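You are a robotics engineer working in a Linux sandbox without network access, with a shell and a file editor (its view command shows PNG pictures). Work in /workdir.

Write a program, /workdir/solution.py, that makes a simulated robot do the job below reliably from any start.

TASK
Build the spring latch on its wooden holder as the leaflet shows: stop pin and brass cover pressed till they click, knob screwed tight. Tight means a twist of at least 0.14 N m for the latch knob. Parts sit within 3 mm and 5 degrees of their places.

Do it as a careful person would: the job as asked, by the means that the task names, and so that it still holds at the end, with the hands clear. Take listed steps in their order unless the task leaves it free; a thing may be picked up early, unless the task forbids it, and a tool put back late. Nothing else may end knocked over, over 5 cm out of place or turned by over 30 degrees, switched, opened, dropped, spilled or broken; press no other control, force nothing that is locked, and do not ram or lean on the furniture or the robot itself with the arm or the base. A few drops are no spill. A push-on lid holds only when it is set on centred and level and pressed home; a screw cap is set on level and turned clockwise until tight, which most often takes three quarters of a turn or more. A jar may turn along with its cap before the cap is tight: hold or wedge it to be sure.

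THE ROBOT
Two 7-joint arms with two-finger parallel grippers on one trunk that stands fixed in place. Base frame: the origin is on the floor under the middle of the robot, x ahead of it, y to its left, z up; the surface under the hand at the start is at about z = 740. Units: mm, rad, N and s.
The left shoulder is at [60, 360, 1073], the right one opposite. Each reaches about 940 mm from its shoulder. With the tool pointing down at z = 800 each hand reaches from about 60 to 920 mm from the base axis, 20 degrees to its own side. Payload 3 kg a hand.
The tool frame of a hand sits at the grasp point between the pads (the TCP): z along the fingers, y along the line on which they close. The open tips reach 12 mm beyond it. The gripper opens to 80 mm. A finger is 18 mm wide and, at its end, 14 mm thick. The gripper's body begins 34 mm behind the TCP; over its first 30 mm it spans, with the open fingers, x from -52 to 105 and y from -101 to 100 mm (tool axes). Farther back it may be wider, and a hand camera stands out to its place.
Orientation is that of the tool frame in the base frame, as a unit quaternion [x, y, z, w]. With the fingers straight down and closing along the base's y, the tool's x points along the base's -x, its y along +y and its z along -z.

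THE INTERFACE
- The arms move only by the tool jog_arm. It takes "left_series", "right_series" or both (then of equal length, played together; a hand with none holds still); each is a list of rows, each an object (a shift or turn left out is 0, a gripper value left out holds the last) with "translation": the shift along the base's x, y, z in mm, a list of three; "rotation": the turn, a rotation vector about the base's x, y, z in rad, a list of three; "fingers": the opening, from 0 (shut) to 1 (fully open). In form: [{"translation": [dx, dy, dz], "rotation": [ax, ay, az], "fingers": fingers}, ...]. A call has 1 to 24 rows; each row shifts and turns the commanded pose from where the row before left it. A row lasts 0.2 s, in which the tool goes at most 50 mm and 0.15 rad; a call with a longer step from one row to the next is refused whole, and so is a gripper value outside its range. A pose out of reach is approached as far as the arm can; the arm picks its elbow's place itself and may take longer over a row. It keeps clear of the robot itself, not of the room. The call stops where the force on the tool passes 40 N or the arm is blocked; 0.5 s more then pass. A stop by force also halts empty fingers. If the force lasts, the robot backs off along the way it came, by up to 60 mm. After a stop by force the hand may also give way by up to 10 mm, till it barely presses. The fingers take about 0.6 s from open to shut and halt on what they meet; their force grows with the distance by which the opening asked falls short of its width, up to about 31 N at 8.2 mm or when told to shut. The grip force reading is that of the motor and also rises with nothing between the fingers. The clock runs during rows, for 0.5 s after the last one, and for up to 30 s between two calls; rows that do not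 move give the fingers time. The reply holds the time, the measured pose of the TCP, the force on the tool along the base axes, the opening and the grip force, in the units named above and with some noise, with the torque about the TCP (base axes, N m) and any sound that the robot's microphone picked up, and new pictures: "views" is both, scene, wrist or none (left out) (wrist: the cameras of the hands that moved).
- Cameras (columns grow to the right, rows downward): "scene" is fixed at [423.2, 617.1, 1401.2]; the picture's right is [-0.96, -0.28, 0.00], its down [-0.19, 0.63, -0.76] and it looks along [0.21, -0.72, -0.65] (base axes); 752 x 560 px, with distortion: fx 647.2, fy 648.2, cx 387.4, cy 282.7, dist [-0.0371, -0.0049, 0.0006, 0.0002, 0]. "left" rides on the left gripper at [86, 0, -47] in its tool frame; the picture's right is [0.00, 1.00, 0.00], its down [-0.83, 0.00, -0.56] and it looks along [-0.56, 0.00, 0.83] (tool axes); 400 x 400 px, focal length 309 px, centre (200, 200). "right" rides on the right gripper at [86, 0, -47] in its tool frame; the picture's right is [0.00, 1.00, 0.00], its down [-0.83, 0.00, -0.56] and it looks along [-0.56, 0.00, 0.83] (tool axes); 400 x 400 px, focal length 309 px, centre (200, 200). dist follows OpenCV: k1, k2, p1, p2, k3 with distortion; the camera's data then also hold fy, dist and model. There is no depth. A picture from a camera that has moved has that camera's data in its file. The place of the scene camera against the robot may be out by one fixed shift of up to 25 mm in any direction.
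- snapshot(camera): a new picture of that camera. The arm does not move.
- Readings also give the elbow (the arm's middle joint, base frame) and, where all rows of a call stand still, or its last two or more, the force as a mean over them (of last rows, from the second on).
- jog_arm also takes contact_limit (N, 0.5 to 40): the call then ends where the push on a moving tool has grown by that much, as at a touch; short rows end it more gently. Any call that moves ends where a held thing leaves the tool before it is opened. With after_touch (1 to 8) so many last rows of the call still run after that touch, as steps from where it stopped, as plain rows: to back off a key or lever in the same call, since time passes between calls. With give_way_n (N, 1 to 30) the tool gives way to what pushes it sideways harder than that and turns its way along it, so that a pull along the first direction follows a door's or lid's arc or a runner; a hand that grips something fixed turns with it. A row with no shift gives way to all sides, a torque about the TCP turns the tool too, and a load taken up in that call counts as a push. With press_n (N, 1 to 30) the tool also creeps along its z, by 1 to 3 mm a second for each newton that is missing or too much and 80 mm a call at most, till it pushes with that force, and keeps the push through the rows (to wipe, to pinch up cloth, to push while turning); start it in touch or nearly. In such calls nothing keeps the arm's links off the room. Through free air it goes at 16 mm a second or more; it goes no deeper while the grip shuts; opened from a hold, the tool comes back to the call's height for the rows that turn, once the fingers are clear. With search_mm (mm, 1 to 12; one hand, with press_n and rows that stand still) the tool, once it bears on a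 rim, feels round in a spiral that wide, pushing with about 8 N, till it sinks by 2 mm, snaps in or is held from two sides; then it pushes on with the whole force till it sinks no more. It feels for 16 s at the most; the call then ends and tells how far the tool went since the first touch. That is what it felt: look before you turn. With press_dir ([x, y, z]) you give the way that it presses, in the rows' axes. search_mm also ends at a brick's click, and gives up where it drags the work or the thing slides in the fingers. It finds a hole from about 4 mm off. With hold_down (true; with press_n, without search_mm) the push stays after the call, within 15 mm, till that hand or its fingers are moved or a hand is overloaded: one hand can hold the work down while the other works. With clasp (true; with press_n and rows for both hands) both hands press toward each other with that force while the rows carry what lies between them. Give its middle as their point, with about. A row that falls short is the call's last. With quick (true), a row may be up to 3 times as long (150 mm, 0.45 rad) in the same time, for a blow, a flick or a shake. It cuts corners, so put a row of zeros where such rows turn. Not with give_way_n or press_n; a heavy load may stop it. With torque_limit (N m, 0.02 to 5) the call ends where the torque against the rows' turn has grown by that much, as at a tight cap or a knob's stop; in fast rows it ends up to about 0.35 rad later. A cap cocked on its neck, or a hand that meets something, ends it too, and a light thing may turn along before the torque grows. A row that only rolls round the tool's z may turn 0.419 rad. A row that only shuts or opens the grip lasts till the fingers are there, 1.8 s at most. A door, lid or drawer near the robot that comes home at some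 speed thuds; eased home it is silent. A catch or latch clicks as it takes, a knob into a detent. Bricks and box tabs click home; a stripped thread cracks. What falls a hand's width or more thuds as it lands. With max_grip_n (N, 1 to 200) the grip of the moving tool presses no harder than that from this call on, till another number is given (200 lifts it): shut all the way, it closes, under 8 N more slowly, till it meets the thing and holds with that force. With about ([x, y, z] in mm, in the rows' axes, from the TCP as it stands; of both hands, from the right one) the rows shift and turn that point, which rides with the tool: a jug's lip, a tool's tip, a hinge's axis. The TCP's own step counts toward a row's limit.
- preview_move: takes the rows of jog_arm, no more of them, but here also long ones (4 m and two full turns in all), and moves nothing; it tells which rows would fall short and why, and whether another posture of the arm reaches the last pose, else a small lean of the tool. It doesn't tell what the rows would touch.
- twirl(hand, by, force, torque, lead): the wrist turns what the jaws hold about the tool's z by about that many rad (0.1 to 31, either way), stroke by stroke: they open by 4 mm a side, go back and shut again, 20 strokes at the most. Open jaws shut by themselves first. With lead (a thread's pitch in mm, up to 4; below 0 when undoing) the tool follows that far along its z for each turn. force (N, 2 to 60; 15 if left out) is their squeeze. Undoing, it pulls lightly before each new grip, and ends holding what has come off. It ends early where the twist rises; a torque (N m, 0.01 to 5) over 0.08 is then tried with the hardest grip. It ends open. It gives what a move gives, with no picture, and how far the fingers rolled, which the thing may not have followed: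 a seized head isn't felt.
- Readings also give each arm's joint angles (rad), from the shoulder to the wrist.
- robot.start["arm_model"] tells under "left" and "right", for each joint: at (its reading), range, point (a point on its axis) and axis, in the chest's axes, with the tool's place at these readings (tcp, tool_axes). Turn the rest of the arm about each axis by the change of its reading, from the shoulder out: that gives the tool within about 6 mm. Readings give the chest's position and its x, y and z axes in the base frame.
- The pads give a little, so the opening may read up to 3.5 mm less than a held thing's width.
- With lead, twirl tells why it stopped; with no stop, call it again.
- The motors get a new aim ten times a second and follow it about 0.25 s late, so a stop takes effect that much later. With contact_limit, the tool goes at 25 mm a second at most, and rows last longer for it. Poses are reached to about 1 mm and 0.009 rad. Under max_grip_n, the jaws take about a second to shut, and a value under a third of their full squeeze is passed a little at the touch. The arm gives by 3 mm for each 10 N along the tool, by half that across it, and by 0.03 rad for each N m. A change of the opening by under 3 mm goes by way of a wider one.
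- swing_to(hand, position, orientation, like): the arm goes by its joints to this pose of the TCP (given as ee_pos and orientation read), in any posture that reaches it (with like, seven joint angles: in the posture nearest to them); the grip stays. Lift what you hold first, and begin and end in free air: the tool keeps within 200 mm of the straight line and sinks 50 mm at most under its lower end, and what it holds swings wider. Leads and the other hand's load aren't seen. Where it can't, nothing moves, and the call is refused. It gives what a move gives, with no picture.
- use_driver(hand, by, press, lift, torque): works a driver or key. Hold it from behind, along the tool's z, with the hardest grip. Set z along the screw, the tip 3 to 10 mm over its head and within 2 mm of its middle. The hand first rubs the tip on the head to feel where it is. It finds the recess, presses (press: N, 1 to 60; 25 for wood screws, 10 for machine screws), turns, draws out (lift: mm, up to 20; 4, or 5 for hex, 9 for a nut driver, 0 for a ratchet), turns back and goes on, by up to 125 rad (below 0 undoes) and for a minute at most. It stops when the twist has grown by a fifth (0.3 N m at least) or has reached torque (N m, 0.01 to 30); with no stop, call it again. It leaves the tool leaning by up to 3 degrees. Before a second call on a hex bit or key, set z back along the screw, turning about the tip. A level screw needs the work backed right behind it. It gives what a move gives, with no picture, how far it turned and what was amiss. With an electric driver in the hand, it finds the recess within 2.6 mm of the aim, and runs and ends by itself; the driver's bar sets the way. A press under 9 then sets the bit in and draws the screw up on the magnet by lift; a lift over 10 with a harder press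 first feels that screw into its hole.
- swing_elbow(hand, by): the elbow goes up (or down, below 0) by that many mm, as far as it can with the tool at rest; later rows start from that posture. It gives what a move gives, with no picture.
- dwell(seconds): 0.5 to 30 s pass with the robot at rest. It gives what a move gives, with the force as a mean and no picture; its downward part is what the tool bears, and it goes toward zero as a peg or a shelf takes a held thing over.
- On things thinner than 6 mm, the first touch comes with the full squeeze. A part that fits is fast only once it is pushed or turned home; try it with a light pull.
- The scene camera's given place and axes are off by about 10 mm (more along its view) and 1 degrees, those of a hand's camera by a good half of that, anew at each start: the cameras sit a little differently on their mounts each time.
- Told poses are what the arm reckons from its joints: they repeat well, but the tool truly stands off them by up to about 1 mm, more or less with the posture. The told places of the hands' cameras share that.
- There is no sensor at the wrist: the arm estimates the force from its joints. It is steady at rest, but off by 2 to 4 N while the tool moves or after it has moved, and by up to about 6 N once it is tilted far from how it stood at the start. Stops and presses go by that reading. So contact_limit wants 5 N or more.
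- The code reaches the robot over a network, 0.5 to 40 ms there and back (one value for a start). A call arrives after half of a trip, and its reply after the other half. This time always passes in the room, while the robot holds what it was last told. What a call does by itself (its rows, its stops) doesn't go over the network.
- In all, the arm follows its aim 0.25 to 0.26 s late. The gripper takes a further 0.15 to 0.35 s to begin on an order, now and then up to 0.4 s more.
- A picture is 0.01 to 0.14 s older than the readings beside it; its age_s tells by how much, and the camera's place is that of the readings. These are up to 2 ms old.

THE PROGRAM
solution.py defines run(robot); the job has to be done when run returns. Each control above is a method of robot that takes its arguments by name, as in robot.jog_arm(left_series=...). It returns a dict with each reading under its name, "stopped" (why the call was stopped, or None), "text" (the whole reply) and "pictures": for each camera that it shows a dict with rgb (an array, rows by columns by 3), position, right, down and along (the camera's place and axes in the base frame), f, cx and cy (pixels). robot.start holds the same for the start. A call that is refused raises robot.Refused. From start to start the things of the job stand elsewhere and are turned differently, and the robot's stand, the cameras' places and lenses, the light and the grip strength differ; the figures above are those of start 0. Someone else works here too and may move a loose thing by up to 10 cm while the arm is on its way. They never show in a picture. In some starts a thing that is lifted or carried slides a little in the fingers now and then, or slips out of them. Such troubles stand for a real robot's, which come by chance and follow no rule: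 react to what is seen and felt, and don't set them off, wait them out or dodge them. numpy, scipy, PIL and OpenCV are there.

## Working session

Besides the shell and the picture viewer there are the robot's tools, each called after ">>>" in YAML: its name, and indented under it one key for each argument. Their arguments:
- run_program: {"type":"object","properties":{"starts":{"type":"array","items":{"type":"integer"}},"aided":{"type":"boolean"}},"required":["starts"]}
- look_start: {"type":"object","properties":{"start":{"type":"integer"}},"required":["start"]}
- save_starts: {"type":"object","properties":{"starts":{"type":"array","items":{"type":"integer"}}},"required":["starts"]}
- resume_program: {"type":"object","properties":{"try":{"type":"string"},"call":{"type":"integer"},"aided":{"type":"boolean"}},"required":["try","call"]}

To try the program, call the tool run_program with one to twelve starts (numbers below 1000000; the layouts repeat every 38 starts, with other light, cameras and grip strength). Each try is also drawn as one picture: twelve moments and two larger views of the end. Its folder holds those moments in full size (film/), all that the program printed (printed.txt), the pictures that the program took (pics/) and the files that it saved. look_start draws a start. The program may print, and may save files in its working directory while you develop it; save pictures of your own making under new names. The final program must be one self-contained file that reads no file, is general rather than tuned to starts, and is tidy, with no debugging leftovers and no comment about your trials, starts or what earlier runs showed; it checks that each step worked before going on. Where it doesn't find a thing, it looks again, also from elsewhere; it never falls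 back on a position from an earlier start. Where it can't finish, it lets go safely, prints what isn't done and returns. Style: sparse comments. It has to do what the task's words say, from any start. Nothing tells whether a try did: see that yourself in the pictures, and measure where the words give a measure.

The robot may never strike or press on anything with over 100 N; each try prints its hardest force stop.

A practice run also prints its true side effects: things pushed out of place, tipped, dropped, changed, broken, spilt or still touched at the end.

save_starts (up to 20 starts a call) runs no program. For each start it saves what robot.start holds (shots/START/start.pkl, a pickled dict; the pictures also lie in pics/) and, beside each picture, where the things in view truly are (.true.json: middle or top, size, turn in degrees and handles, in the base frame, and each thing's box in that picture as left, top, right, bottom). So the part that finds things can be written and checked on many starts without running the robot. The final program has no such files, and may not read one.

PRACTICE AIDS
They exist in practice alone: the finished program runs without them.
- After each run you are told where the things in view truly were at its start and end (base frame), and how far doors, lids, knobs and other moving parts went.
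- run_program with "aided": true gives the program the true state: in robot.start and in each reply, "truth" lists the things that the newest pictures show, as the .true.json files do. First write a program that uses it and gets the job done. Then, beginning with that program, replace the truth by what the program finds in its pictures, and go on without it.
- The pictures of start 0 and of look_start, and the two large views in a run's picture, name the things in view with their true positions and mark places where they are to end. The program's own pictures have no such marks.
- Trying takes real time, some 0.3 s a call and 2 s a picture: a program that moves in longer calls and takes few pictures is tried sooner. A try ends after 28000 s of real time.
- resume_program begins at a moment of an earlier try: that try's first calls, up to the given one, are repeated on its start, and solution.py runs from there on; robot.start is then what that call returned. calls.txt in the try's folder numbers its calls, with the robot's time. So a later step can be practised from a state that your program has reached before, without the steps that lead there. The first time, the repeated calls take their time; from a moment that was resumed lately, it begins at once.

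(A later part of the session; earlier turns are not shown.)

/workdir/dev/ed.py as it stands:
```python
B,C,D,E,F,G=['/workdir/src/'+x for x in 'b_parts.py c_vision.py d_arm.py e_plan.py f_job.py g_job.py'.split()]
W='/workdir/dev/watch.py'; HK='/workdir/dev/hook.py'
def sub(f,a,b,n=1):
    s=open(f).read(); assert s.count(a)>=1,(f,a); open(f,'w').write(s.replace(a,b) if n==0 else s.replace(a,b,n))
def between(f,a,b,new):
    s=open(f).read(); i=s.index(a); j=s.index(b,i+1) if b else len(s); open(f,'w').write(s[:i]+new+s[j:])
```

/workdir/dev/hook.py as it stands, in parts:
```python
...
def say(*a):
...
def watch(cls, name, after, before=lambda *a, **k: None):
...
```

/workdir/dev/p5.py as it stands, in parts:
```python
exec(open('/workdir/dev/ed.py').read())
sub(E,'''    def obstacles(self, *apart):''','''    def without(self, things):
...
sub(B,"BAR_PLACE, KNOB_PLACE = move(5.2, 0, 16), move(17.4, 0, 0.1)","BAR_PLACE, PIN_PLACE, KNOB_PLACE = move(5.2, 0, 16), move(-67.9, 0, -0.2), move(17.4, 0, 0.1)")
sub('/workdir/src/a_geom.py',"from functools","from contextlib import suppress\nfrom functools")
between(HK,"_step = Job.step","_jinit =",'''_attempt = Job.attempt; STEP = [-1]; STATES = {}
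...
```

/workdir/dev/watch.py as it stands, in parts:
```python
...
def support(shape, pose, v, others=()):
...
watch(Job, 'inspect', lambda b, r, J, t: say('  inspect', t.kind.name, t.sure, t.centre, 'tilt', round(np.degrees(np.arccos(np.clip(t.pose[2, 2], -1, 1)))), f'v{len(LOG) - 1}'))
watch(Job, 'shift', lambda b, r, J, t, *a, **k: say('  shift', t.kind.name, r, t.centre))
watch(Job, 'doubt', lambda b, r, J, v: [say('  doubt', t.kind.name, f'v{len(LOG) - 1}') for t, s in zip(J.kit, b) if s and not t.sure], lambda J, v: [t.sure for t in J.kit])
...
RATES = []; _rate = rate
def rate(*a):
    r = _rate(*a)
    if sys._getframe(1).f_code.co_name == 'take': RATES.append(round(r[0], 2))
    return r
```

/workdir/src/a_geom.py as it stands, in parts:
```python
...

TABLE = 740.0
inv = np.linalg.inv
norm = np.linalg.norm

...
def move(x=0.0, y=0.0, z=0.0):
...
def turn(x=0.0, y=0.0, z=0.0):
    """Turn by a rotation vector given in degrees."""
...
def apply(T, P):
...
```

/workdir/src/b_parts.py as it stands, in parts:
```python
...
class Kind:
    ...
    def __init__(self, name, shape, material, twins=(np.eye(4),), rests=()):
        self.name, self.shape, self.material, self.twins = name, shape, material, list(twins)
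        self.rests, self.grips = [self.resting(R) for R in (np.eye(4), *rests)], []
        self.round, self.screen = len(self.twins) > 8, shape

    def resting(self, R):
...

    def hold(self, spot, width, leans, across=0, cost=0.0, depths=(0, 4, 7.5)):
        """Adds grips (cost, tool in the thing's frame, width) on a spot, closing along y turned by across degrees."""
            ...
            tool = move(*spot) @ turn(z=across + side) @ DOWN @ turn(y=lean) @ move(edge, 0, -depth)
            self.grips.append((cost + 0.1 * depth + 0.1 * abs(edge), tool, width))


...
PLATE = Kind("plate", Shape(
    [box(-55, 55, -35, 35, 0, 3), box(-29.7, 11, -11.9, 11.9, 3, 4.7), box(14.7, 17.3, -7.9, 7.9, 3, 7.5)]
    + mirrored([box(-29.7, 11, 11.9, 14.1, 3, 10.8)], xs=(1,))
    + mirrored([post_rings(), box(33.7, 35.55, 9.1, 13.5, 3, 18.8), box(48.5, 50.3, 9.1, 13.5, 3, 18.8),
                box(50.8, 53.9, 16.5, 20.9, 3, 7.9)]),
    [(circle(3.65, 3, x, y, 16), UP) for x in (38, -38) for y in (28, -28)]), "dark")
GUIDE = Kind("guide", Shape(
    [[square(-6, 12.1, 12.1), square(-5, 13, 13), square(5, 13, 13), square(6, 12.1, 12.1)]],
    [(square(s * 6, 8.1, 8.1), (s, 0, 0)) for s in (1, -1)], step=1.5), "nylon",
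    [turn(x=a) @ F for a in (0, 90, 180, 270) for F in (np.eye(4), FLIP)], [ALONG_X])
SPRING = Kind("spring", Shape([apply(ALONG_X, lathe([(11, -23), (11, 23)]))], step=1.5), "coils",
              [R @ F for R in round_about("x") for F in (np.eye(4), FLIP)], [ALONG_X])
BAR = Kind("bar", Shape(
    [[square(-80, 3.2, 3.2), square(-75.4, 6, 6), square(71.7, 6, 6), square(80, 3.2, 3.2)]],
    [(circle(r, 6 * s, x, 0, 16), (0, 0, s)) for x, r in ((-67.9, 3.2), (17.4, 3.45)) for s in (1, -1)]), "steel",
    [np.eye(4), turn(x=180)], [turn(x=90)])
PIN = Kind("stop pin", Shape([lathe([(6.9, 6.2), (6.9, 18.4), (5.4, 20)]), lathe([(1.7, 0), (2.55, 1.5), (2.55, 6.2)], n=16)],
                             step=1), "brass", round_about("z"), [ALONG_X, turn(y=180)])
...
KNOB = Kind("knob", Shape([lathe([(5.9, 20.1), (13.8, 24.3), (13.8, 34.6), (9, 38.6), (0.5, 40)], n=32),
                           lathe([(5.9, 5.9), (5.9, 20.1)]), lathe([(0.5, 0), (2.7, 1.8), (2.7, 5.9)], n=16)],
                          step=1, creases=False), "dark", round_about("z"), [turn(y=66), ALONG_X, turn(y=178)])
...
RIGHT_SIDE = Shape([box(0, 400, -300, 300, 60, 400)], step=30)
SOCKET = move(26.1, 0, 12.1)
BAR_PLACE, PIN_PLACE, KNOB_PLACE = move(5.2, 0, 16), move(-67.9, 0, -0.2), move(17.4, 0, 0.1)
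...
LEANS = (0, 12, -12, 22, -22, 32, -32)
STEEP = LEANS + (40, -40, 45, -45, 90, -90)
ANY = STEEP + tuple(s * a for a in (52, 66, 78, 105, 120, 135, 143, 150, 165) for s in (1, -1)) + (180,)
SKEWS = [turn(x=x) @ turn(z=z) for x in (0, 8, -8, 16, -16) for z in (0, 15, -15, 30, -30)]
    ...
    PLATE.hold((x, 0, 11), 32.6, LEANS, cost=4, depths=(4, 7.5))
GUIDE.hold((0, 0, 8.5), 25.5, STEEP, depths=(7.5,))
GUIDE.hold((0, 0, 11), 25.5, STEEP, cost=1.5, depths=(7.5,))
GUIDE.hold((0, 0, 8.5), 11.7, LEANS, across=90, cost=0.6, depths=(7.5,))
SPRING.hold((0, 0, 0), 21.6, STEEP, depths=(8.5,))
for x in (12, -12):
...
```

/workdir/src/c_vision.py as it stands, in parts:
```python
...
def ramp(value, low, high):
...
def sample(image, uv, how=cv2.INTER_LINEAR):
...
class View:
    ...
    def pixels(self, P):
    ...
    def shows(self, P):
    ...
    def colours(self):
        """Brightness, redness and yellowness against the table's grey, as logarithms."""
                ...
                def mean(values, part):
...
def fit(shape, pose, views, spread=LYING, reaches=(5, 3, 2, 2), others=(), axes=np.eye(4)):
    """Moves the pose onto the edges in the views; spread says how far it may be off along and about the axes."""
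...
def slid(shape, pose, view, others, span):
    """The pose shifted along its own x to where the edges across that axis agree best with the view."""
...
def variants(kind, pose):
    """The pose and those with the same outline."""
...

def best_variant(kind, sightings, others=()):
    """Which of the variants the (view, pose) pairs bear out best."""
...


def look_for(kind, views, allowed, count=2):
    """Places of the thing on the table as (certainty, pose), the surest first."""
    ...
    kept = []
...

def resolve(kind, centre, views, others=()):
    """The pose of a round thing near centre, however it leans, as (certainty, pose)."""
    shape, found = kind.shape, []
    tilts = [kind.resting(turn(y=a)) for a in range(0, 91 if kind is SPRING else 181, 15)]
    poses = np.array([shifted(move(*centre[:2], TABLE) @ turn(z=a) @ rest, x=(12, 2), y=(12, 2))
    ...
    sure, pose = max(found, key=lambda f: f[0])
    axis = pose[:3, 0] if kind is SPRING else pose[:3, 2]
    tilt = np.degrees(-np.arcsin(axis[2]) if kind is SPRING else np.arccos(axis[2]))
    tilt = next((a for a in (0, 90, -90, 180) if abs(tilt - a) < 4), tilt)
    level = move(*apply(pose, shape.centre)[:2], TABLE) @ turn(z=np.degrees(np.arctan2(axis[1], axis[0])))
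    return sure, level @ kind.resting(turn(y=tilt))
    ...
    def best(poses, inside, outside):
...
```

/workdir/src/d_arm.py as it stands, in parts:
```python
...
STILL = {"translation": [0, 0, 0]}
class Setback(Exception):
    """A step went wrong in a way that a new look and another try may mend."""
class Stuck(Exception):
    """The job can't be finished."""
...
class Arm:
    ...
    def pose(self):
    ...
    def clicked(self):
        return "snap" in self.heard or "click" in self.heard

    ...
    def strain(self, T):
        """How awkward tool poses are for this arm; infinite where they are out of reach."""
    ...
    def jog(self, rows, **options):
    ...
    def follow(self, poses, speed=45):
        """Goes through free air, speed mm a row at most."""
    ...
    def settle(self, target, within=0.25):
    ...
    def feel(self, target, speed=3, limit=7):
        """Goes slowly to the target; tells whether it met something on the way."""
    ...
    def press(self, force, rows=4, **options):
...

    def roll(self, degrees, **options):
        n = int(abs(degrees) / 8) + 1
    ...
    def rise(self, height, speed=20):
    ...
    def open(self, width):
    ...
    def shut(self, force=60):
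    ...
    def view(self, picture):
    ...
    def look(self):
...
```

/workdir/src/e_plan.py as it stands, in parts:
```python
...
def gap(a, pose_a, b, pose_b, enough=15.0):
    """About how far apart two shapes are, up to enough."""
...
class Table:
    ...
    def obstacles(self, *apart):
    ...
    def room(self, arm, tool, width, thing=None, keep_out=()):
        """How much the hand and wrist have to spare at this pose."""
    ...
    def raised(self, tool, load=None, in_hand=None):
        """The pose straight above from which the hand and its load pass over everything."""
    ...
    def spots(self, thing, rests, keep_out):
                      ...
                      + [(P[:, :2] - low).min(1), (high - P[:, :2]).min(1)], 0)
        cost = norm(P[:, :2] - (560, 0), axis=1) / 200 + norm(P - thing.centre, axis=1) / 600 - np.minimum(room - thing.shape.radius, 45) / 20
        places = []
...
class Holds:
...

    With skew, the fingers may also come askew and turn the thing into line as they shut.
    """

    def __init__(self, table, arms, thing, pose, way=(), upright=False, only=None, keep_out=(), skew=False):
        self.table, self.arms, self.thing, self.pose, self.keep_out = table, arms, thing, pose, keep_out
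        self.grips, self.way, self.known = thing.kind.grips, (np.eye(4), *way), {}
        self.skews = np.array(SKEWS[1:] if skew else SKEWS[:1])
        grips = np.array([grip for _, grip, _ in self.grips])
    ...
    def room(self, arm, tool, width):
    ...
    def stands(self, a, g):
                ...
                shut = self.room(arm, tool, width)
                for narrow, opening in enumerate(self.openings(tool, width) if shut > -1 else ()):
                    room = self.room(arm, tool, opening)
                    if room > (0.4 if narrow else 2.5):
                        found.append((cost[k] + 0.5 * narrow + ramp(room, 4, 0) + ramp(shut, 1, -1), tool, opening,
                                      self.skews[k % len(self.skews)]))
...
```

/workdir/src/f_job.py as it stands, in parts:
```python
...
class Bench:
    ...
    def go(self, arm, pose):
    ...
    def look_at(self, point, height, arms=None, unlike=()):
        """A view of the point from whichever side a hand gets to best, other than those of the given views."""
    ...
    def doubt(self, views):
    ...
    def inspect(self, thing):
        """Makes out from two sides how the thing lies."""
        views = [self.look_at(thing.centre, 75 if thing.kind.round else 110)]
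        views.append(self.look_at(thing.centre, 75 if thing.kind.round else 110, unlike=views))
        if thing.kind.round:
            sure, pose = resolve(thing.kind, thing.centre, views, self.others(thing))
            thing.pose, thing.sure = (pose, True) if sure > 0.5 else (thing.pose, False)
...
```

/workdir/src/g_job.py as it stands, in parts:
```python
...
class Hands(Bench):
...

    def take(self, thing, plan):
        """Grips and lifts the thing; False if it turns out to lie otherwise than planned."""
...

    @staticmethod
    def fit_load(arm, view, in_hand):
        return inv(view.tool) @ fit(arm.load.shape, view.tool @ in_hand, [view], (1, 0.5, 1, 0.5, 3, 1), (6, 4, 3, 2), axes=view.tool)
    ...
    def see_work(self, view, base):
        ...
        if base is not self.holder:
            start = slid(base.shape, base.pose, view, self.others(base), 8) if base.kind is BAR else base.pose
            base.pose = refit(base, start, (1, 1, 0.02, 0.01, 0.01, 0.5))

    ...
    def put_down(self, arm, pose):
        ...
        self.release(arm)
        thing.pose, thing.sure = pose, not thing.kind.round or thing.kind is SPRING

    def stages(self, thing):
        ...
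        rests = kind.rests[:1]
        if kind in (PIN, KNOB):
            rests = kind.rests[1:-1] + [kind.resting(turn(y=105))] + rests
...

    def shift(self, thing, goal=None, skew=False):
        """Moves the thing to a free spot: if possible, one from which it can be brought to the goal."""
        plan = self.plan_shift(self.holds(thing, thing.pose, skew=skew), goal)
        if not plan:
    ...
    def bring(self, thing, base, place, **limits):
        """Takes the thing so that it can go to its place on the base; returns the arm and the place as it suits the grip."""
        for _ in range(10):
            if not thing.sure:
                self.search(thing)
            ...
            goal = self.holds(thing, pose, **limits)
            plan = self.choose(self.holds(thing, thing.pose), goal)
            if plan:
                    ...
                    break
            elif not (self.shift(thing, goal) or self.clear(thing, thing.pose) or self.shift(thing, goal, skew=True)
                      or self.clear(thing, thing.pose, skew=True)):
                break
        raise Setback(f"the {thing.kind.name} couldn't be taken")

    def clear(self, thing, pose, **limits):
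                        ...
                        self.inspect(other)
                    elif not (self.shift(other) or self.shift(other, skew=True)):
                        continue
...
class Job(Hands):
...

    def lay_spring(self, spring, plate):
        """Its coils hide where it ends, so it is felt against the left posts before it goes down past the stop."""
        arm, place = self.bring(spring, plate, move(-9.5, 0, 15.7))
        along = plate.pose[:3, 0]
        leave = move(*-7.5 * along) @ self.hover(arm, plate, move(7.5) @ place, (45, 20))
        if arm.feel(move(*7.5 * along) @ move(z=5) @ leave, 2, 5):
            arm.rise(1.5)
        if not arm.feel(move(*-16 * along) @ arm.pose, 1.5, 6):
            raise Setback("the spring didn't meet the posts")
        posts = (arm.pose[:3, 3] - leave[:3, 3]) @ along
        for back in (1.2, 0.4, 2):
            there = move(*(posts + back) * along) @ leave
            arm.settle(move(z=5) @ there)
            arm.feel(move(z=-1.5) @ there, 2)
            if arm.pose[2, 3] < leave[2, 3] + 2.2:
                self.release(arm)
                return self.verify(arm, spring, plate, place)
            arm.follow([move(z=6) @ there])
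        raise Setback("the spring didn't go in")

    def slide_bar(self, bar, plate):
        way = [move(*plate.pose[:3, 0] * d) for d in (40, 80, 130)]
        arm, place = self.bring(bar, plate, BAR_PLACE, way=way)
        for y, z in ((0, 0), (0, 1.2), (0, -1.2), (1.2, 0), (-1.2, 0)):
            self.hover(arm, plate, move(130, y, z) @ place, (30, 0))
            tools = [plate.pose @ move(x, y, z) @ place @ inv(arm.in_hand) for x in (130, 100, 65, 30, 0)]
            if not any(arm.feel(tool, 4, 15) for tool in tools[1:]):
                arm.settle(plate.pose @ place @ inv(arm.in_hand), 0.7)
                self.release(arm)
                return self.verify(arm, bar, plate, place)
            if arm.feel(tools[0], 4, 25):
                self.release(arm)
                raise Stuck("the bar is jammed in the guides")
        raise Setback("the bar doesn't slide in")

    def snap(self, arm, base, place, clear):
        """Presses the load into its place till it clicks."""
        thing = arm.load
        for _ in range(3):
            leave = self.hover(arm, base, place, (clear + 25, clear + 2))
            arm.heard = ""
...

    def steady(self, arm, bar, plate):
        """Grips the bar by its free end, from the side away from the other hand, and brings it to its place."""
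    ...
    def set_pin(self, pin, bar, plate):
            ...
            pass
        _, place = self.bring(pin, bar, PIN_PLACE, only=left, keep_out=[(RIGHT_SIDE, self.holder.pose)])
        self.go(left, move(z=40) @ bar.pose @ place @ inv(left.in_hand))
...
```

```bash
cd /workdir; time python dev/t5.py "range(12)" 2>&1 | cut -c1-230
```

```text
0 [704. -20.] [901.  45.] -90
    spring [835. -35.] 177 (np.float64(8.6), 'right', array([ -1., -22.]), 33.6, 21.6) 0.1
    bar [605. -57.] 77 ('NONE', 'take', True, 'goal', False, ['cover', 'knob', 'stop pin']) 0.2
1 [758.  33.] [929.  87.] -84
    bar [635. 207.] -96 ('NONE', 'take', True, 'goal', False, ['cover', 'knob', 'stop pin']) 0.0
    knob [823. -90.] -79 ('NONE', 'take', True, 'goal', True, 'relay', array([ 620., -191.,  752.])) 1.3
2 [656.  31.] [816. -15.] -90
    cover [755. -56.] 93 ('NONE', 'take', False, 'goal', True, 'skew', (np.float64(7.2), 'right', array([8., 0., 0.]), array([ 0., -8.,  0.]), np.float64(49.5), array([-0. ,  0. , 27.5]))) 3.1
3 [655. -21.] [822.  23.] -91
4 [756.  81.] [920. 120.] -86
    spring [857.  -1.] -91 ('NONE', 'take', False, 'goal', True, 'skew', (np.float64(18.3), 'left', array([-8.,  1., 15.]), array([ -9., -32.,  -0.]), np.float64(57.5), array([0.  , 3.97, 6.36]))) 0.3
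    bar [810. 225.] -3 ('NONE', 'take', True, 'goal', False, ['cover', 'knob', 'stop pin']) 0.0
5 [ 658. -120.] [857. -92.] -82
    stop pin [ 665. -385.] -151 ('NONE', 'take', True, 'goal', True, 'relay', array([567.,  38., 740.])) 0.9
6 [602. -23.] [782. -21.] -88
7 [709.  26.] [868.  16.] -92
    bar [623. 264.] -80 ('NONE', 'take', True, 'goal', False, ['cover', 'knob', 'stop pin']) 0.0
8 [655. -19.] [850. -38.] -99
    bar [576.  47.] -136 ('NONE', 'take', True, 'goal', False, ['cover', 'knob', 'stop pin']) 0.0
9 [ 758. -118.] [ 959. -154.] -96
    plate [838.   3.] -72 ('NONE', 'take', True, 'goal', True, 'relay', array([802.,  65., 740.])) 0.1
    stop pin [ 844. -199.] -143 ('NONE', 'take', True, 'goal', True, 'relay', array([622., -15., 740.])) 2.1
10 [ 755. -117.] [ 948. -141.] -98
    plate [763.  77.] 110 ('NONE', 'take', True, 'goal', True, 'relay', array([719.,  65., 740.])) 0.0
    bar [551. -80.] 78 ('NONE', 'take', True, 'goal', False, ['cover', 'knob', 'stop pin']) 0.0
    stop pin [ 895. -213.] -148 ('NONE', 'take', True, 'goal', True, 'relay', array([589.,  -5., 740.])) 1.7
11 [705.  79.] [891. 130.] -83
    guide [651.  51.] 32 ('NONE', 'take', False, 'goal', True, 'skew', (np.float64(8.7), 'left', array([ 0.,  0., 30.]), array([ 0., -0.,  0.]), np.float64(37.5), array([-4.5,  0. , 16. ]))) 4.7
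    bar [495. 316.] 106 ('NONE', 'take', True, 'goal', False, ['cover', 'knob', 'stop pin']) 0.0
    stop pin [ 820. -189.] -162 ('NONE', 'take', True, 'goal', True, 'relay', array([559.,  -6., 740.])) 0.9
real	0m36.550s
user	0m37.010s
sys	0m0.109s
```

```bash
cd /workdir; cat dev/g4.py | head -30; python dev/g4.py "[2,4,11,9]"
```

```text
exec(open('/workdir/dev/lib.py').read())
ims=[]
for s in eval(sys.argv[1]):
    H,tape,L,T=pickle.load(open(f'/workdir/dev/lay{s}.pkl','rb')); im=np.full((520,640,3),255,np.uint8)
    K={k.name:k for k in KIND.values()}
    def px(P): return np.c_[(380-P[:,1])*.85,(1000-P[:,0])*.85].round().astype(np.int32)
    for sh,p,c in [(HOLDER.shape,H,(0,100,200)),(LEAFLET.shape,L,(200,200,200))]+[(K[n].shape,p,(0,0,0)) for n,p in T]:
        for so in sh.solids: cv2.polylines(im,[cv2.convexHull(px(apply(p,so.reshape(-1,3))))],True,c,1)
    cv2.line(im,*[tuple(x) for x in px(np.array([[300,tape],[1000,tape]])).tolist()],(0,200,255),2)
    ims.append(im)
mont(ims,3,'/workdir/dev/v.png',1,[str(s) for s in eval(sys.argv[1])])
```

View /workdir/dev/v.png

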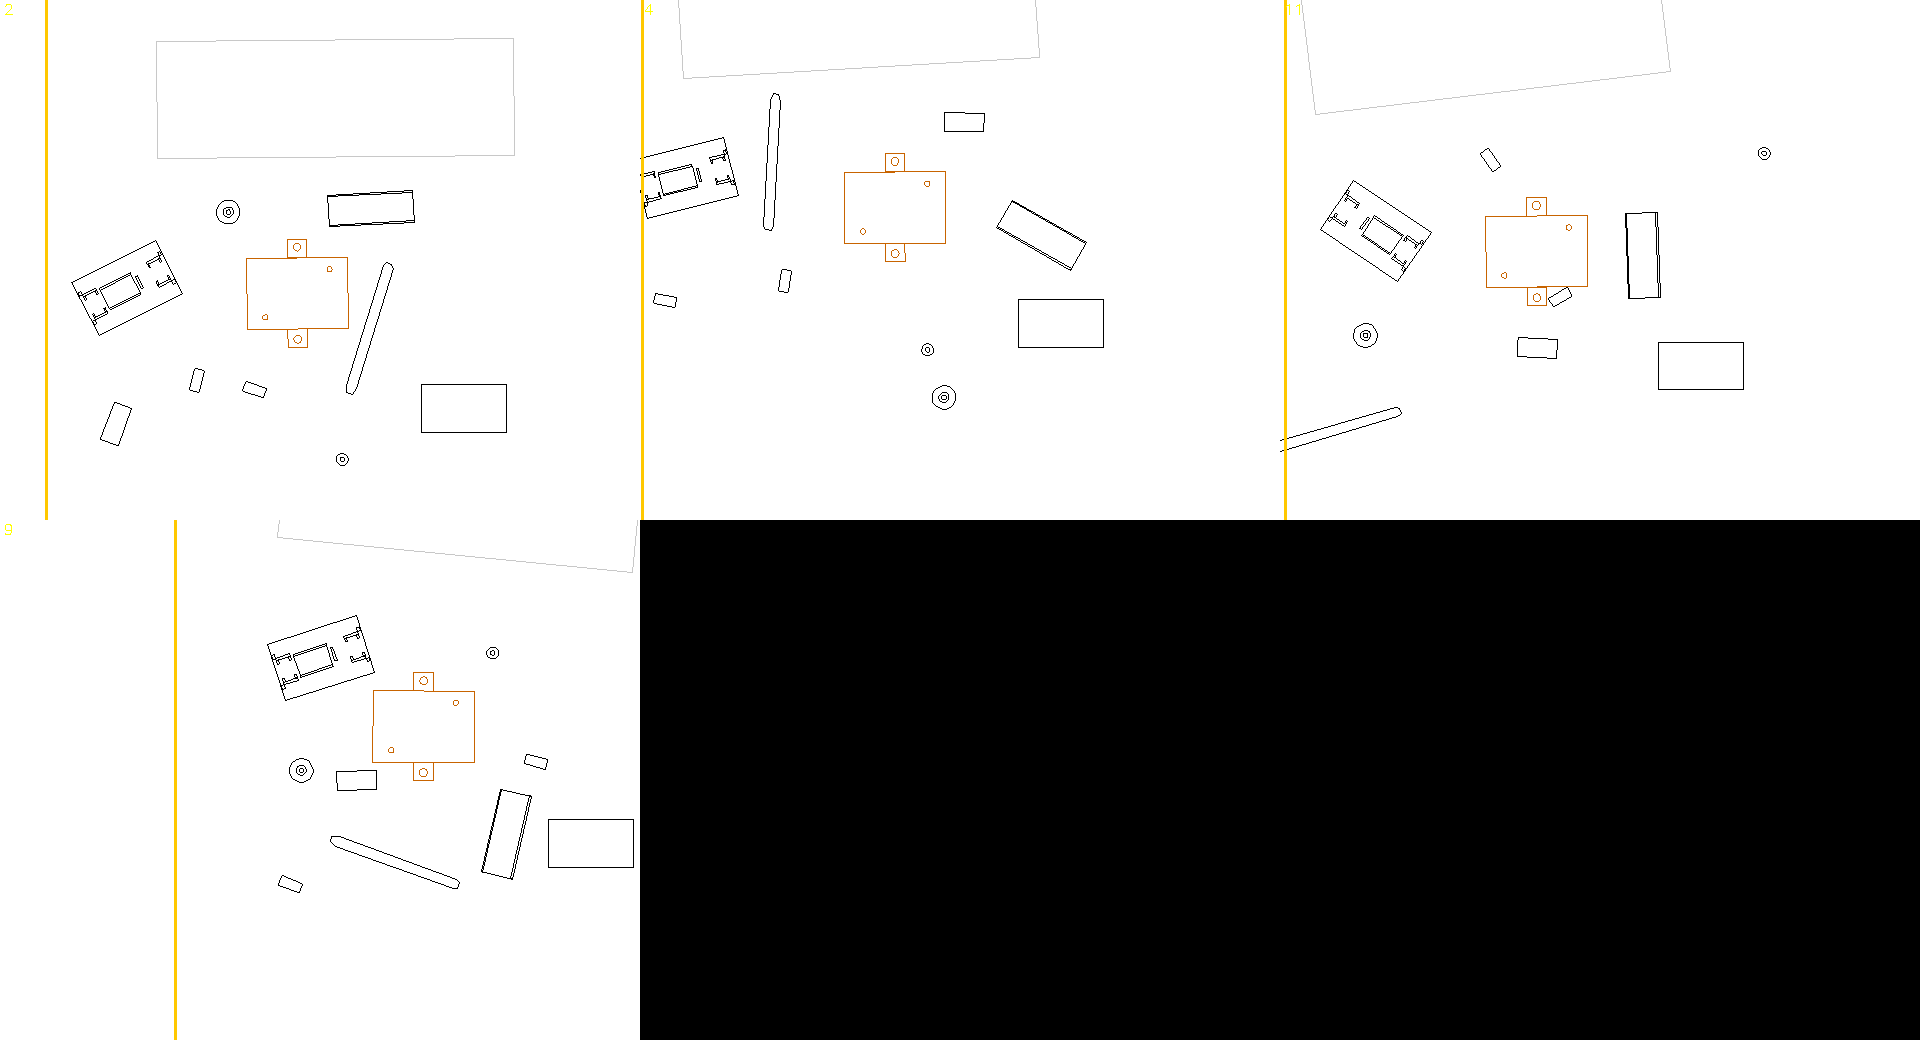

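```bash
cd /workdir; for d in runs/034_start* runs/035_start*; do echo "## $d"; awk '/== step 4/,/== step 5/' $d/log.txt | awk '/hover leave/,0' | grep -E "hover leave|#[0-9]+ jog|VERIFY" | sed 's/  */ /g; s/the force on the tool changed/STOP/; s/jog_a//' | cut -c1-110; done | head -90
```

```text
## runs/034_start1
 hover leave [-0.5 -0.2 37.7]
 #115  l {'contac': 5} [-0.7 -0.1 43.7] F [-0.8 0.4 -0.4] w 21.2 
 #116  l {'contac': 6} [-9.7 -0.9 43. ] F [ 1. 0. -0.8] w 21.2 STOP
 #120  l {'contac': 7} [-8. -0.9 42.7] F [ 0.4 -0.3 1.2] w 21.2 STOP
 #124  l {'contac': 6} [-61.1 -98.1 14.4] F [-0.1 -0.8 1. ] w 21.2 STOP
 #135  l {'contac': 7} [-61. -97.2 14.7] F [-1. -1.5 1.4] w 34.2 
 #136  l {'max_gr': 60} [-61. -97.2 14.7] F [-1. -1. 1.] w 21.2 
 hover leave [-0.6 -0.1 38.1]
 #151  l {'contac': 5} [ 0.5 -0.3 43.2] F [ 0.1 -1. 0.5] w 21.2 
 #152  l {'contac': 6} [-8.7 -0.3 43. ] F [ 1. -1.1 1.5] w 21.2 STOP
 #158  l {'contac': 7} [-7.2 0.5 42.2] F [ 0.1 0. -0.5] w 21.2 STOP
 #162  l {'contac': 6} [-60.7 -97.4 14.8] F [-0.4 -0.7 -0. ] w 21.2 STOP
 #172  l {'contac': 7} [-61.4 -98.5 13.9] F [ 0.6 -0.1 0.1] w 34.2 
 #173  l {'max_gr': 60} [-61.3 -98.5 13.9] F [ 0.3 0.4 -0.2] w 21.2 
 hover leave [-1.9 -0.1 37.3]
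 #188  l {'contac': 5} [-1.9 -0.2 42.6] F [ 0.4 -1. -0.4] w 21.2 
 #189  l {'contac': 6} [-10.1 -0.4 43.1] F [ 1.3 -0.7 0.7] w 21.2 STOP
 #193  l {'contac': 7} [-9. -0.5 42.8] F [ 1. -0.8 1.4] w 21.2 STOP
 #197  l {'contac': 6} [-60.5 -98. 14. ] F [ 0.4 -1. 0.9] w 21.2 STOP
 #208  l {'contac': 7} [-61. -97.5 15.1] F [ 0.1 -0.7 0.3] w 34.2 
 #209  l {'max_gr': 60} [-61. -97.5 15. ] F [-0.3 -1. 0.8] w 21.2 
 hover leave [-1.5 -0.2 38.5]
 #224  l {'contac': 5} [-1.8 -0.2 43.1] F [ 0.5 -0.3 1.7] w 21.2 
 #225  l {'contac': 6} [-9.8 -0.5 43.6] F [ 0.8 -0.9 0.1] w 21.2 STOP
 #231  l {'contac': 7} [-8.7 0. 42.6] F [-0. -0.7 0.5] w 21.2 STOP
 #235  l {'contac': 6} [-59.8 -98.2 15.5] F [-2.1 -1.3 3.8] w 21.2 
## runs/034_start3
 hover leave [ 3.5 0.2 39.8]
 #124  l {'contac': 5} [ 3.8 -0.1 45.2] F [-1.5 -2.1 0.9] w 21.2 
 #125  l {'contac': 6} [-5.3 -0.4 46. ] F [ 0.5 -0.8 0.1] w 21.2 STOP
 #127  l {'contac': 7} [-3.9 -0.3 44.2] F [-0. -0.6 3.8] w 21.2 STOP
 #131  l {'contac': 6} [-295.4 119.2 17.4] F [-1.5 -1.5 0.3] w 21.2 STOP
 #141  l {'contac': 7} [-295.4 119.1 16. ] F [-0.9 -1.2 1. ] w 27.2 
 #142  l {'max_gr': 60} [-295.5 119. 16.2] F [ 0.1 -1.8 1.8] w 21.2 
 hover leave [ 4.9 0.1 39.4]
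 #155  l {'contac': 5} [ 4.7 -0.1 45. ] F [-0. -0.8 1.3] w 21.2 
 #156  l {'contac': 6} [-3.6 -0.6 45.8] F [ 1.9 -1.1 0.4] w 21.2 STOP
 #159  l {'contac': 7} [-1.9 -0.1 43.9] F [0.3 0.3 1.3] w 21.2 STOP
 #163  l {'contac': 6} [-293. 120.9 16.6] F [-1.5 -0.8 -0.3] w 21.2 STOP
 #174  l {'contac': 7} [-294.8 116.7 17.5] F [-1.1 -1.6 0.6] w 27.2 
 #175  l {'max_gr': 60} [-294.8 116.7 17.5] F [-1.7 -0.1 1.1] w 21.2 
 hover leave [ 1.2 0.4 41.6]
 #185  l {'contac': 5} [ 1.5 1. 46.3] F [-0.6 -1.9 0.4] w 21.2 
 #186  l {'contac': 6} [-7. 0.3 47.4] F [0.8 0.2 0.8] w 21.2 STOP
 #188  l {'contac': 7} [-5.7 0.5 44.1] F [-1.7 -2. 0.6] w 21.2 STOP
 #192  l {'contac': 6} [-294.5 116.9 17.9] F [0.7 0.4 1.9] w 21.2 STOP
 #203  l {'contac': 7} [-293.9 120.4 16.5] F [-1.1 -1.4 2.7] w 33.2 
 #204  l {'max_gr': 60} [-293.9 120.4 16.6] F [-1.6 -0.8 1.7] w 21.2 
 hover leave [ 5. 0.3 40.2]
 #219  l {'contac': 5} [ 5.2 0.3 45. ] F [-0.6 -1.7 0.4] w 21.2 
 #220  l {'contac': 6} [-4. 0.7 45.8] F [ 1.3 -0.2 1.7] w 21.2 STOP
 #222  l {'contac': 7} [-2.5 1.1 44. ] F [-0. -3.9 0.7] w 21.2 STOP
 #226  l {'contac': 6} [-293.4 121.8 18. ] F [-1.6 -3.2 0.7] w 21.2 STOP
## runs/034_start5
 hover leave [-2.3 -0.7 38.1]
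 #121  l {'contac': 5} [-2.4 -0.2 43.8] F [ 1.3 0.2 -0.3] w 21.4 
 #122  l {'contac': 6} [-9.8 -1.2 44.5] F [1.2 0.4 0.2] w 21.4 STOP
 #128  l {'contac': 7} [-8.6 -1.1 42.7] F [ 0.5 -0.2 -0.6] w 21.4 STOP
 #132  l {'contac': 6} [-196.9 -203. 15.5] F [ 0.7 0.5 -0.4] w 21.4 STOP
 #142  l {'contac': 7} [-196.9 -202.1 14.4] F [0.9 0.2 0.8] w 33.4 
 #143  l {'max_gr': 60} [-196.9 -202.1 14.3] F [ 1.4 -0.6 0.7] w 21.4 
 hover leave [-1.6 -0.5 38. ]
 #156  l {'contac': 5} [-1.8 0.1 42.6] F [1.4 0.5 1. ] w 21.4 
 #157  l {'contac': 6} [-8.4 -0.8 43.3] F [ 2.1 0.3 -1.7] w 21.4 STOP
 #163  l {'contac': 7} [-7. -0.6 42.6] F [ 1.6 -0.8 -0.5] w 21.4 STOP
 #167  l {'contac': 6} [-196.2 -201.7 16.6] F [-0.2 0.4 0.9] w 21.4 STOP
 #178  l {'contac': 7} [-195.9 -202.3 15.3] F [ 0.6 0.3 -0.3] w 33.4 
 #179  l {'max_gr': 60} [-195.9 -202.3 15.2] F [ 0.7 -0.6 -0.5] w 21.4 
 hover leave [-2.2 -0.4 38.7]
 #194  l {'contac': 5} [-2.5 -0.1 43.9] F [1.9 0. 0.2] w 21.4 
 #195  l {'contac': 6} [-8.8 -0.4 44. ] F [ 2.1 1.4 -0.4] w 21.4 STOP
 #201  l {'contac': 7} [-7.1 0.3 42.8] F [ 1.6 -0.4 0. ] w 21.4 STOP
 #205  l {'contac': 6} [-195. -201.9 15.1] F [ 0.9 -0.2 0.7] w 21.4 STOP
 #216  l {'contac': 7} [-195.9 -200.6 13.4] F [ 0.8 0.1 -0.7] w 33.4 
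 #217  l {'max_gr': 60} [-195.9 -201. 13.9] F [ 0.5 -0.1 -0.4] w 21.2 
 hover leave [-1.3 -0.4 37.5]
 #227  l {'contac': 5} [-1.7 -0.2 42.6] F [0.6 0.5 1.4] w 21.2 
 #228  l {'contac': 6} [-7.7 -0.9 42.7] F [1.9 0.2 0. ] w 21.2 STOP
 #234  l {'contac': 7} [-7.5 -1.2 42.4] F [ 0.8 -1.8 0.6] w 21.2 STOP
 #238  l {'contac': 6} [-196.7 -201.5 17.1] F [1.6 0.4 0.6] w 21.4 STOP
## runs/034_start6
## runs/034_start7
## runs/034_start8
## runs/035_start1
 hover leave [-1. -0.3 42. ]
 #122  l {'contac': 5} [-1.6 -0.3 47.3] F [0.2 0.3 0.7] w 21.2 
 #123  l {'contac': 6} [-10.3 -0.8 47.7] F [ 0.2 -0.2 0.5] w 21.2 STOP
 #126  l {'contac': 7} [-9.1 0.1 43.7] F [ 0.2 -0.5 0.9] w 21.2 STOP
 VERIFY v37 spring [-0.7 0.5 0.7 -0.4 0.1 -0.8] sup 0.92 217
```

```bash
cd /workdir; cp -r src src_035; cat > /tmp/e.py <<'EOF'
exec(open('/workdir/dev/ed.py').read())
# 1 bar variant
between(C,'def best_variant','def look_for','''def pitted(view, pose):
    """Above 0 where the view shows the bar's holes as dark spots on its top, below 0 where it shows plain steel."""
    P = apply(pose, [(x + d, y, 6 * np.sign(pose[2, 2])) for x in (-67.9, 17.4) for d in range(-14, 15) for y in (-1, 1)])
    light = sample(view.colours[0], view.pixels(apply(inv(view.pose), P))[None])[0].reshape(2, -1, 2).mean(2)
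    dip = np.minimum(light[:, :-12], light[:, 12:]) - light[:, 6:-6]
    return (dip.max(1) - 0.12) @ view.shows(P).reshape(2, -1).all(1)


def best_variant(kind, sightings, others=()):
    """Which of the variants the (view, pose) pairs bear out best."""
    def merit(view, pose):
        share, length = support(kind.shape, pose, view, others)
        if kind is BAR:
            return pitted(view, pose) if abs(pose[2, 2]) > 0.5 else share / 100 - 0.1
        return (share - 0.4) * length

    return np.sum([[merit(view, variant) for variant in variants(kind, pose)] for view, pose in sightings], 0).argmax()


''')
# 7 resolve only for pin and knob
sub(C,'range(0, 91 if kind is SPRING else 181, 15)','range(0, 181, 15)')
between(C,'    axis = pose[:3, 0] if kind','    level = move','''    axis = pose[:3, 2]
    tilt = np.degrees(np.arccos(axis[2]))
    tilt = next((a for a in (0, 90, 180) if abs(tilt - a) < 4), tilt)
''')
sub(C,'The pose of a round thing near centre','The pose of a pin or knob near centre')
sub(F,'''        if thing.kind.round:
            sure''','''        if thing.kind in TUMBLERS:
            sure''')
sub(B,'SOCKET = move','TUMBLERS = (PIN, KNOB)\nSOCKET = move')
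sub(G,'in (PIN, KNOB)','in TUMBLERS',0)
sub(G,'not thing.kind.round or thing.kind is SPRING','thing.kind not in TUMBLERS')
# grips
sub(B,'''GUIDE.hold((0, 0, 8.5), 25.5, STEEP, depths=(7.5,))
GUIDE.hold((0, 0, 11), 25.5, STEEP, cost=1.5, depths=(7.5,))
GUIDE.hold((0, 0, 8.5), 11.7, LEANS, across=90, cost=0.6, depths=(7.5,))
''','''    for y in (13, -13):
        PLATE.hold((x, y, 16), 16.6, LEANS, across=90, cost=6, depths=(7.5,))
for z, cost in ((8.5, 0), (11, 1.5), (13, 3)):
    GUIDE.hold((0, 0, z), 25.5, STEEP, cost=cost, depths=(7.5,))
    GUIDE.hold((0, 0, z), 11.7, STEEP, across=90, cost=cost + 0.6, depths=(7.5,))
''')
sub(B,'(40, -40, 45, -45, 90, -90)','(40, -40, 45, -45, 51, -51, 90, -90)')
sub(B,'for a in (52, 66,','for a in (66,')
# 2 margin
sub(E,'''    With skew, the fingers may also come askew and turn the thing into line as they shut.
''','''    The shut fingers keep margin mm from all else. With skew, they come askew.
''')
sub(E,'keep_out=(), skew=False):','keep_out=(), margin=-1, skew=False):')
sub(E,'self.grips, self.way, self.known = thing.kind.grips, (np.eye(4), *way), {}','self.grips, self.way, self.margin, self.known = thing.kind.grips, (np.eye(4), *way), margin, {}')
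sub(E,'if shut > -1 else','if shut > self.margin else')
sub(E,'ramp(shut, 1, -1)','ramp(shut, 4, -1)')
# clicks
sub(D,'return "snap" in self.heard or "click" in self.heard','return max(map(self.heard.rfind, ("snap", "click"))) > self.heard.rfind("pop")')
# take / tug
between(G,'    def take(self','    @staticmethod\n    def fit_load','''    def reach(self, thing, plan):
        """Brings the open fingers round the thing; False if it turns out to lie otherwise than planned."""
        arm, views, others = plan.arm, [], self.others(thing)
        thing.pose = planned = plan.take @ inv(plan.grip @ plan.skew)
        self.go(arm, self.table.raised(move(z=65) @ plan.take))
        arm.open(plan.opening)
        for height in (25, 0):
            views.append(arm.look())
            thing.pose = fit(thing.shape, thing.pose, views, (5, 5, 0.1, 0.03, 0.03, 8), (8, 5, 3, 2), others)
            if rate(thing.kind, thing.pose, views[-1], others)[0] < 0.45:
                thing.sure = False
                return False
            turned = best_variant(thing.kind, [(view, thing.pose) for view in views], others)
            if turned or norm(thing.pose[:3, 3] - planned[:3, 3]) > 6:
                thing.pose = variants(thing.kind, thing.pose)[turned]
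                return False
            take = thing.pose @ plan.grip @ plan.skew
            take[2, 3] = plan.take[2, 3]
            if height:
                self.doubt(views)
                arm.follow([move(z=max(height, arm.pose[2, 3] - take[2, 3] - 25)) @ take, move(z=height) @ take], 20)
        arm.settle(move(z=25) @ take, 0.6)
        thing.known = False
        if arm.feel(take):
            if arm.pose[2, 3] > take[2, 3] + 3:
                thing.sure = False
                raise Setback(f"the fingers met something over the {thing.kind.name}")
            arm.rise(1.5)
        return True

    def take(self, thing, plan):
        """Grips and lifts the thing; False if it turns out to lie otherwise than planned."""
        if not self.reach(thing, plan):
            return False
        arm = plan.arm
        arm.shut()
        if abs(arm.width - plan.width) > 3:
            arm.open(plan.opening)
            thing.sure = False
            raise Setback(f"the {thing.kind.name} wasn't gripped well")
        arm.load, arm.grip_width, arm.taken_at, arm.in_hand = thing, arm.width, thing.pose, inv(arm.pose) @ thing.pose
        arm.in_hand[1, 3] = inv(plan.grip)[1, 3]
        arm.as_seen = self.fit_load(arm, arm.look(), arm.in_hand)
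        arm.rise(10, 4)
        arm.follow([self.table.raised(arm.pose, thing, arm.in_hand)])
        return True

    def tug(self, thing):
        """Pinches a thing that the fingers get at only askew, and draws it along the table to where they can take it."""
        def free(offset):
            tool = offset @ plan.take
            return (np.isfinite(plan.arm.strain(tool)) and self.table.room(plan.arm, tool, plan.opening, thing) > 0
                    and all(gap(thing.shape, offset @ thing.pose, *o) > min(3, gap(thing.shape, thing.pose, *o) - 0.5)
                            for o in self.table.obstacles(thing)))

        here = self.holds(thing, thing.pose, skew=True)
        plan = self.choose(here, here)
        pulls = [apply(turn(z=a), (d, 0, 0)) for a in range(0, 360, 20) for d in (25, 45, 70) if plan]
        for pull in sorted(pulls, key=lambda pull: norm((thing.centre + pull)[:2] - MIDDLE)):
            if all(free(move(*pull * k / 5)) for k in range(1, 6)) and self.holds(thing, move(*pull) @ thing.pose).possible:
                if self.reach(thing, plan):
                    arm, before = plan.arm, plan.arm.pose
                    arm.shut(12)
                    arm.feel(move(*pull) @ arm.pose, 4, 12)
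                    thing.pose, thing.sure = arm.pose @ inv(before) @ thing.pose, False
                    arm.open(plan.opening)
                    arm.rise(30, 10)
                return True
        return False

''')
sub(E,'(560, 0)','MIDDLE')
sub('/workdir/src/a_geom.py','TABLE = 740.0\n','TABLE = 740.0\nMIDDLE = (560, 0)\n')
sub(G,'def shift(self, thing, goal=None, skew=False):','def shift(self, thing, goal=None):')
sub(G,'self.holds(thing, thing.pose, skew=skew), goal)','self.holds(thing, thing.pose), goal)')
sub(G,'''or self.shift(thing, goal, skew=True)
                      or self.clear(thing, thing.pose, skew=True)):
                break
''','''or self.tug(thing)
                      or self.clear(thing, thing.pose, skew=True)):
                break
        thing.known = False
''')
sub(G,'self.shift(other, skew=True)','self.tug(other)')
sub(G,'for _ in range(10):\n            if not thing.sure:','for _ in range(14):\n            if not thing.sure:')
# slid only on first look
sub(G,'''            start = slid(base.shape, base.pose, view, self.others(base), 8) if base.kind is BAR else base.pose
            base.pose = refit(base, start, (1, 1, 0.02, 0.01, 0.01, 0.5))''','''            free = base.kind is BAR and not any(arm.anchored for arm in self.arms)
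            start = slid(base.shape, base.pose, view, self.others(base), 8) if free else base.pose
            base.pose = refit(base, start, (1, 1, 0.02, 0.01, 0.01, 0.5))''')
sub(G,'only=left, keep_out=[(RIGHT_SIDE, self.holder.pose)])','only=left, keep_out=[(RIGHT_SIDE, self.holder.pose)], margin=1.2)')
# spring, bar, snap
between(G,'    def lay_spring','    def steady','''    def lay_spring(self, spring, plate):
        """Its coils hide where it ends, so it is felt onto the stop and against the left posts before it goes down."""
        arm, place = self.bring(spring, plate, move(-9.5, 0, 15.7))
        along = plate.pose[:3, 0]
        over_stop = self.hover(arm, plate, move(7.5) @ place, (45, 20))
        arm.feel(move(z=-3) @ over_stop, 1.5, 6)
        on_stop = arm.pose[2, 3]
        arm.rise(3)
        if not arm.feel(move(*-16 * along) @ arm.pose, 1.5, 6):
            raise Setback("the spring didn't meet the posts")
        posts = move(z=on_stop - over_stop[2, 3]) @ move(*along * ((arm.pose - over_stop)[:3, 3] @ along)) @ over_stop
        for back in (1.2, 0.4, 2):
            arm.settle(move(*back * along) @ move(z=3) @ posts)
            arm.feel(move(*back * along) @ move(z=-5) @ posts, 1.5, 6)
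            if arm.pose[2, 3] < on_stop - 1.3:
                self.release(arm)
                return self.verify(arm, spring, plate, place)
            arm.rise(4)
        raise Setback("the spring didn't go in")

    def slide_bar(self, bar, plate):
        """The far end can't be seen and may droop, so it is tried higher up if it meets the guide."""
        way = [move(*plate.pose[:3, 0] * d) for d in (40, 80, 130)]
        arm, place = self.bring(bar, plate, BAR_PLACE, way=way)
        for y, z in ((0, 1), (0, 6), (0, 11), (0, -4), (4, 3), (-4, 3)):
            self.hover(arm, plate, move(130, y, z) @ place, (30, 0))
            tools = [plate.pose @ move(*offset) @ place @ inv(arm.in_hand)
                     for offset in ((130, y, z), (108, y, z), (100, 0, 0), (65, 0, 0), (30, 0, 0), (0, 0, 0))]
            met = next((k for k in range(1, len(tools)) if arm.feel(tools[k], 4, 15)), None)
            if not met:
                arm.settle(tools[-1], 0.7)
                self.release(arm)
                return self.verify(arm, bar, plate, place)
            if any(arm.feel(tool, 4, 25) for tool in tools[met - 1::-1]):
                self.release(arm)
                raise Stuck("the bar is jammed in the guides")
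        raise Setback("the bar doesn't slide in")

    def snap(self, arm, base, place, clear):
        """Presses the load into its place till it clicks."""
        thing, arm.heard = arm.load, ""
        for _ in range(3):
            leave = self.hover(arm, base, place, (clear + 25, clear + 2))
            arm.feel(move(z=-1.5) @ leave, 2)
            arm.press_on(11)
            if not arm.clicked and arm.pose[2, 3] > leave[2, 3] + 4.6:
                arm.press(10, search_mm=2)
            for force in (17, 24):
                if arm.pose[2, 3] < leave[2, 3] + 4.6:
                    arm.press_on(force)
            if not arm.clicked:
                arm.jog([STILL] * 3)
                arm.rise(3, 1)
            if arm.clicked:
                arm.load, thing.pose, thing.placed = None, base.pose @ place, True
                arm.press(8)
                arm.open(arm.grip_width + 6)
                return arm.rise(30, 10)
        raise Setback(f"the {thing.kind.name} didn't click")

''')
sub(D,'    def roll(self','''    def press_on(self, force):
        """Presses till it clicks or sinks no more."""
        height = np.inf
        while not self.clicked and self.pose[2, 3] < height - 0.6:
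            height = self.pose[2, 3]
            self.press(force, 5)

    def roll(self''')
sub(W,"watch(Job, 'shift',","watch(Job, 'tug', lambda b, r, J, t: say('  NOTE tug', t.kind.name, r, t.centre - b), lambda J, t: t.centre)\nwatch(Job, 'shift',")
sub(W,"== 'take': RATES","== 'reach': RATES")
EOF
python /tmp/e.py && time python dev/t5.py "[2,4,9,10,11]" 2>&1 | cut -c1-230
```

```text
2 [656.  31.] [816. -15.] -90
    cover [755. -56.] 93 ('NONE', 'take', False, 'goal', True, 'skew', (np.float64(7.6), 'right', array([8., 0., 0.]), array([ 0., -8.,  0.]), np.float64(49.5), array([-0. ,  0. , 27.5]))) 3.4
4 [756.  81.] [920. 120.] -86
    spring [857.  -1.] -91 ('NONE', 'take', False, 'goal', True, 'skew', (np.float64(18.4), 'left', array([-8.,  1., 15.]), array([ -9., -33.,  -0.]), np.float64(57.5), array([-0.  , -5.96,  6.4 ]))) 0.3
    bar [810. 225.] -3 ('NONE', 'take', True, 'goal', False, ['cover', 'knob', 'stop pin']) 0.0
9 [ 758. -118.] [ 959. -154.] -96
    plate [838.   3.] -72 (np.float64(12.1), 'left', array([  4., -11.]), 28.6, 16.6) 0.1
    stop pin [ 844. -199.] -143 ('NONE', 'take', True, 'goal', True, 'relay', array([622., -15., 740.])) 2.5
10 [ 755. -117.] [ 948. -141.] -98
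    plate [763.  77.] 110 (np.float64(12.6), 'right', array([  4., -11.]), 28.6, 16.6) 0.1
    bar [551. -80.] 78 ('NONE', 'take', True, 'goal', False, ['cover', 'knob', 'stop pin']) 0.0
    stop pin [ 895. -213.] -148 ('NONE', 'take', True, 'goal', True, 'relay', array([589.,  -5., 740.])) 1.8
11 [705.  79.] [891. 130.] -83
    guide [651.  51.] 32 (np.float64(9.2), 'left', array([-6., 10.]), 31.5, 25.5) 1.0
    bar [495. 316.] 106 ('NONE', 'take', True, 'goal', False, ['cover', 'knob', 'stop pin']) 0.0
    stop pin [ 820. -189.] -162 ('NONE', 'take', True, 'goal', True, 'relay', array([559.,  -6., 740.])) 1.3
real	0m18.752s
user	0m19.126s
sys	0m0.088s
```

```bash
cd /workdir; cat > /tmp/e.py <<'EOF'
exec(open('/workdir/dev/ed.py').read())
sub(B,"self.rests, self.grips = [self.resting(R) for R in (np.eye(4), *rests)], []","self.rests, self.grips, self.pinches = [self.resting(R) for R in (np.eye(4), *rests)], [], []")
sub(B,"depths=(0, 4, 7.5)):","depths=(0, 4, 7.5), lifts=True):")
sub(B,"            self.grips.append(","            (self.grips if lifts else self.pinches).append(")
sub(B,"across=90, cost=6, depths=(7.5,))","across=90, cost=2, depths=(7.5,), lifts=False)")
sub(E,"= thing.kind.grips, (np.eye(4), *way)","= thing.kind.grips + thing.kind.pinches * skew, (np.eye(4), *way)")
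sub(E,"SKEWS[1:] if skew","SKEWS if skew")
sub(B,"self.round, self.screen = len(self.twins) > 8, shape","self.screen = shape")
sub(F,"""        views = [self.look_at(thing.centre, 75 if thing.kind.round else 110)]
        views.append(self.look_at(thing.centre, 75 if thing.kind.round else 110, unlike=views))""","""        height = 75 if thing.shape.radius < 30 else 110
        views = [self.look_at(thing.centre, height)]
        views.append(self.look_at(thing.centre, height, unlike=views))""")
EOF
python /tmp/e.py; grep -n "\.round" src/*.py | grep -v "np.round\|\.round(" ; python dev/build.py
```

```text
(no output)
```

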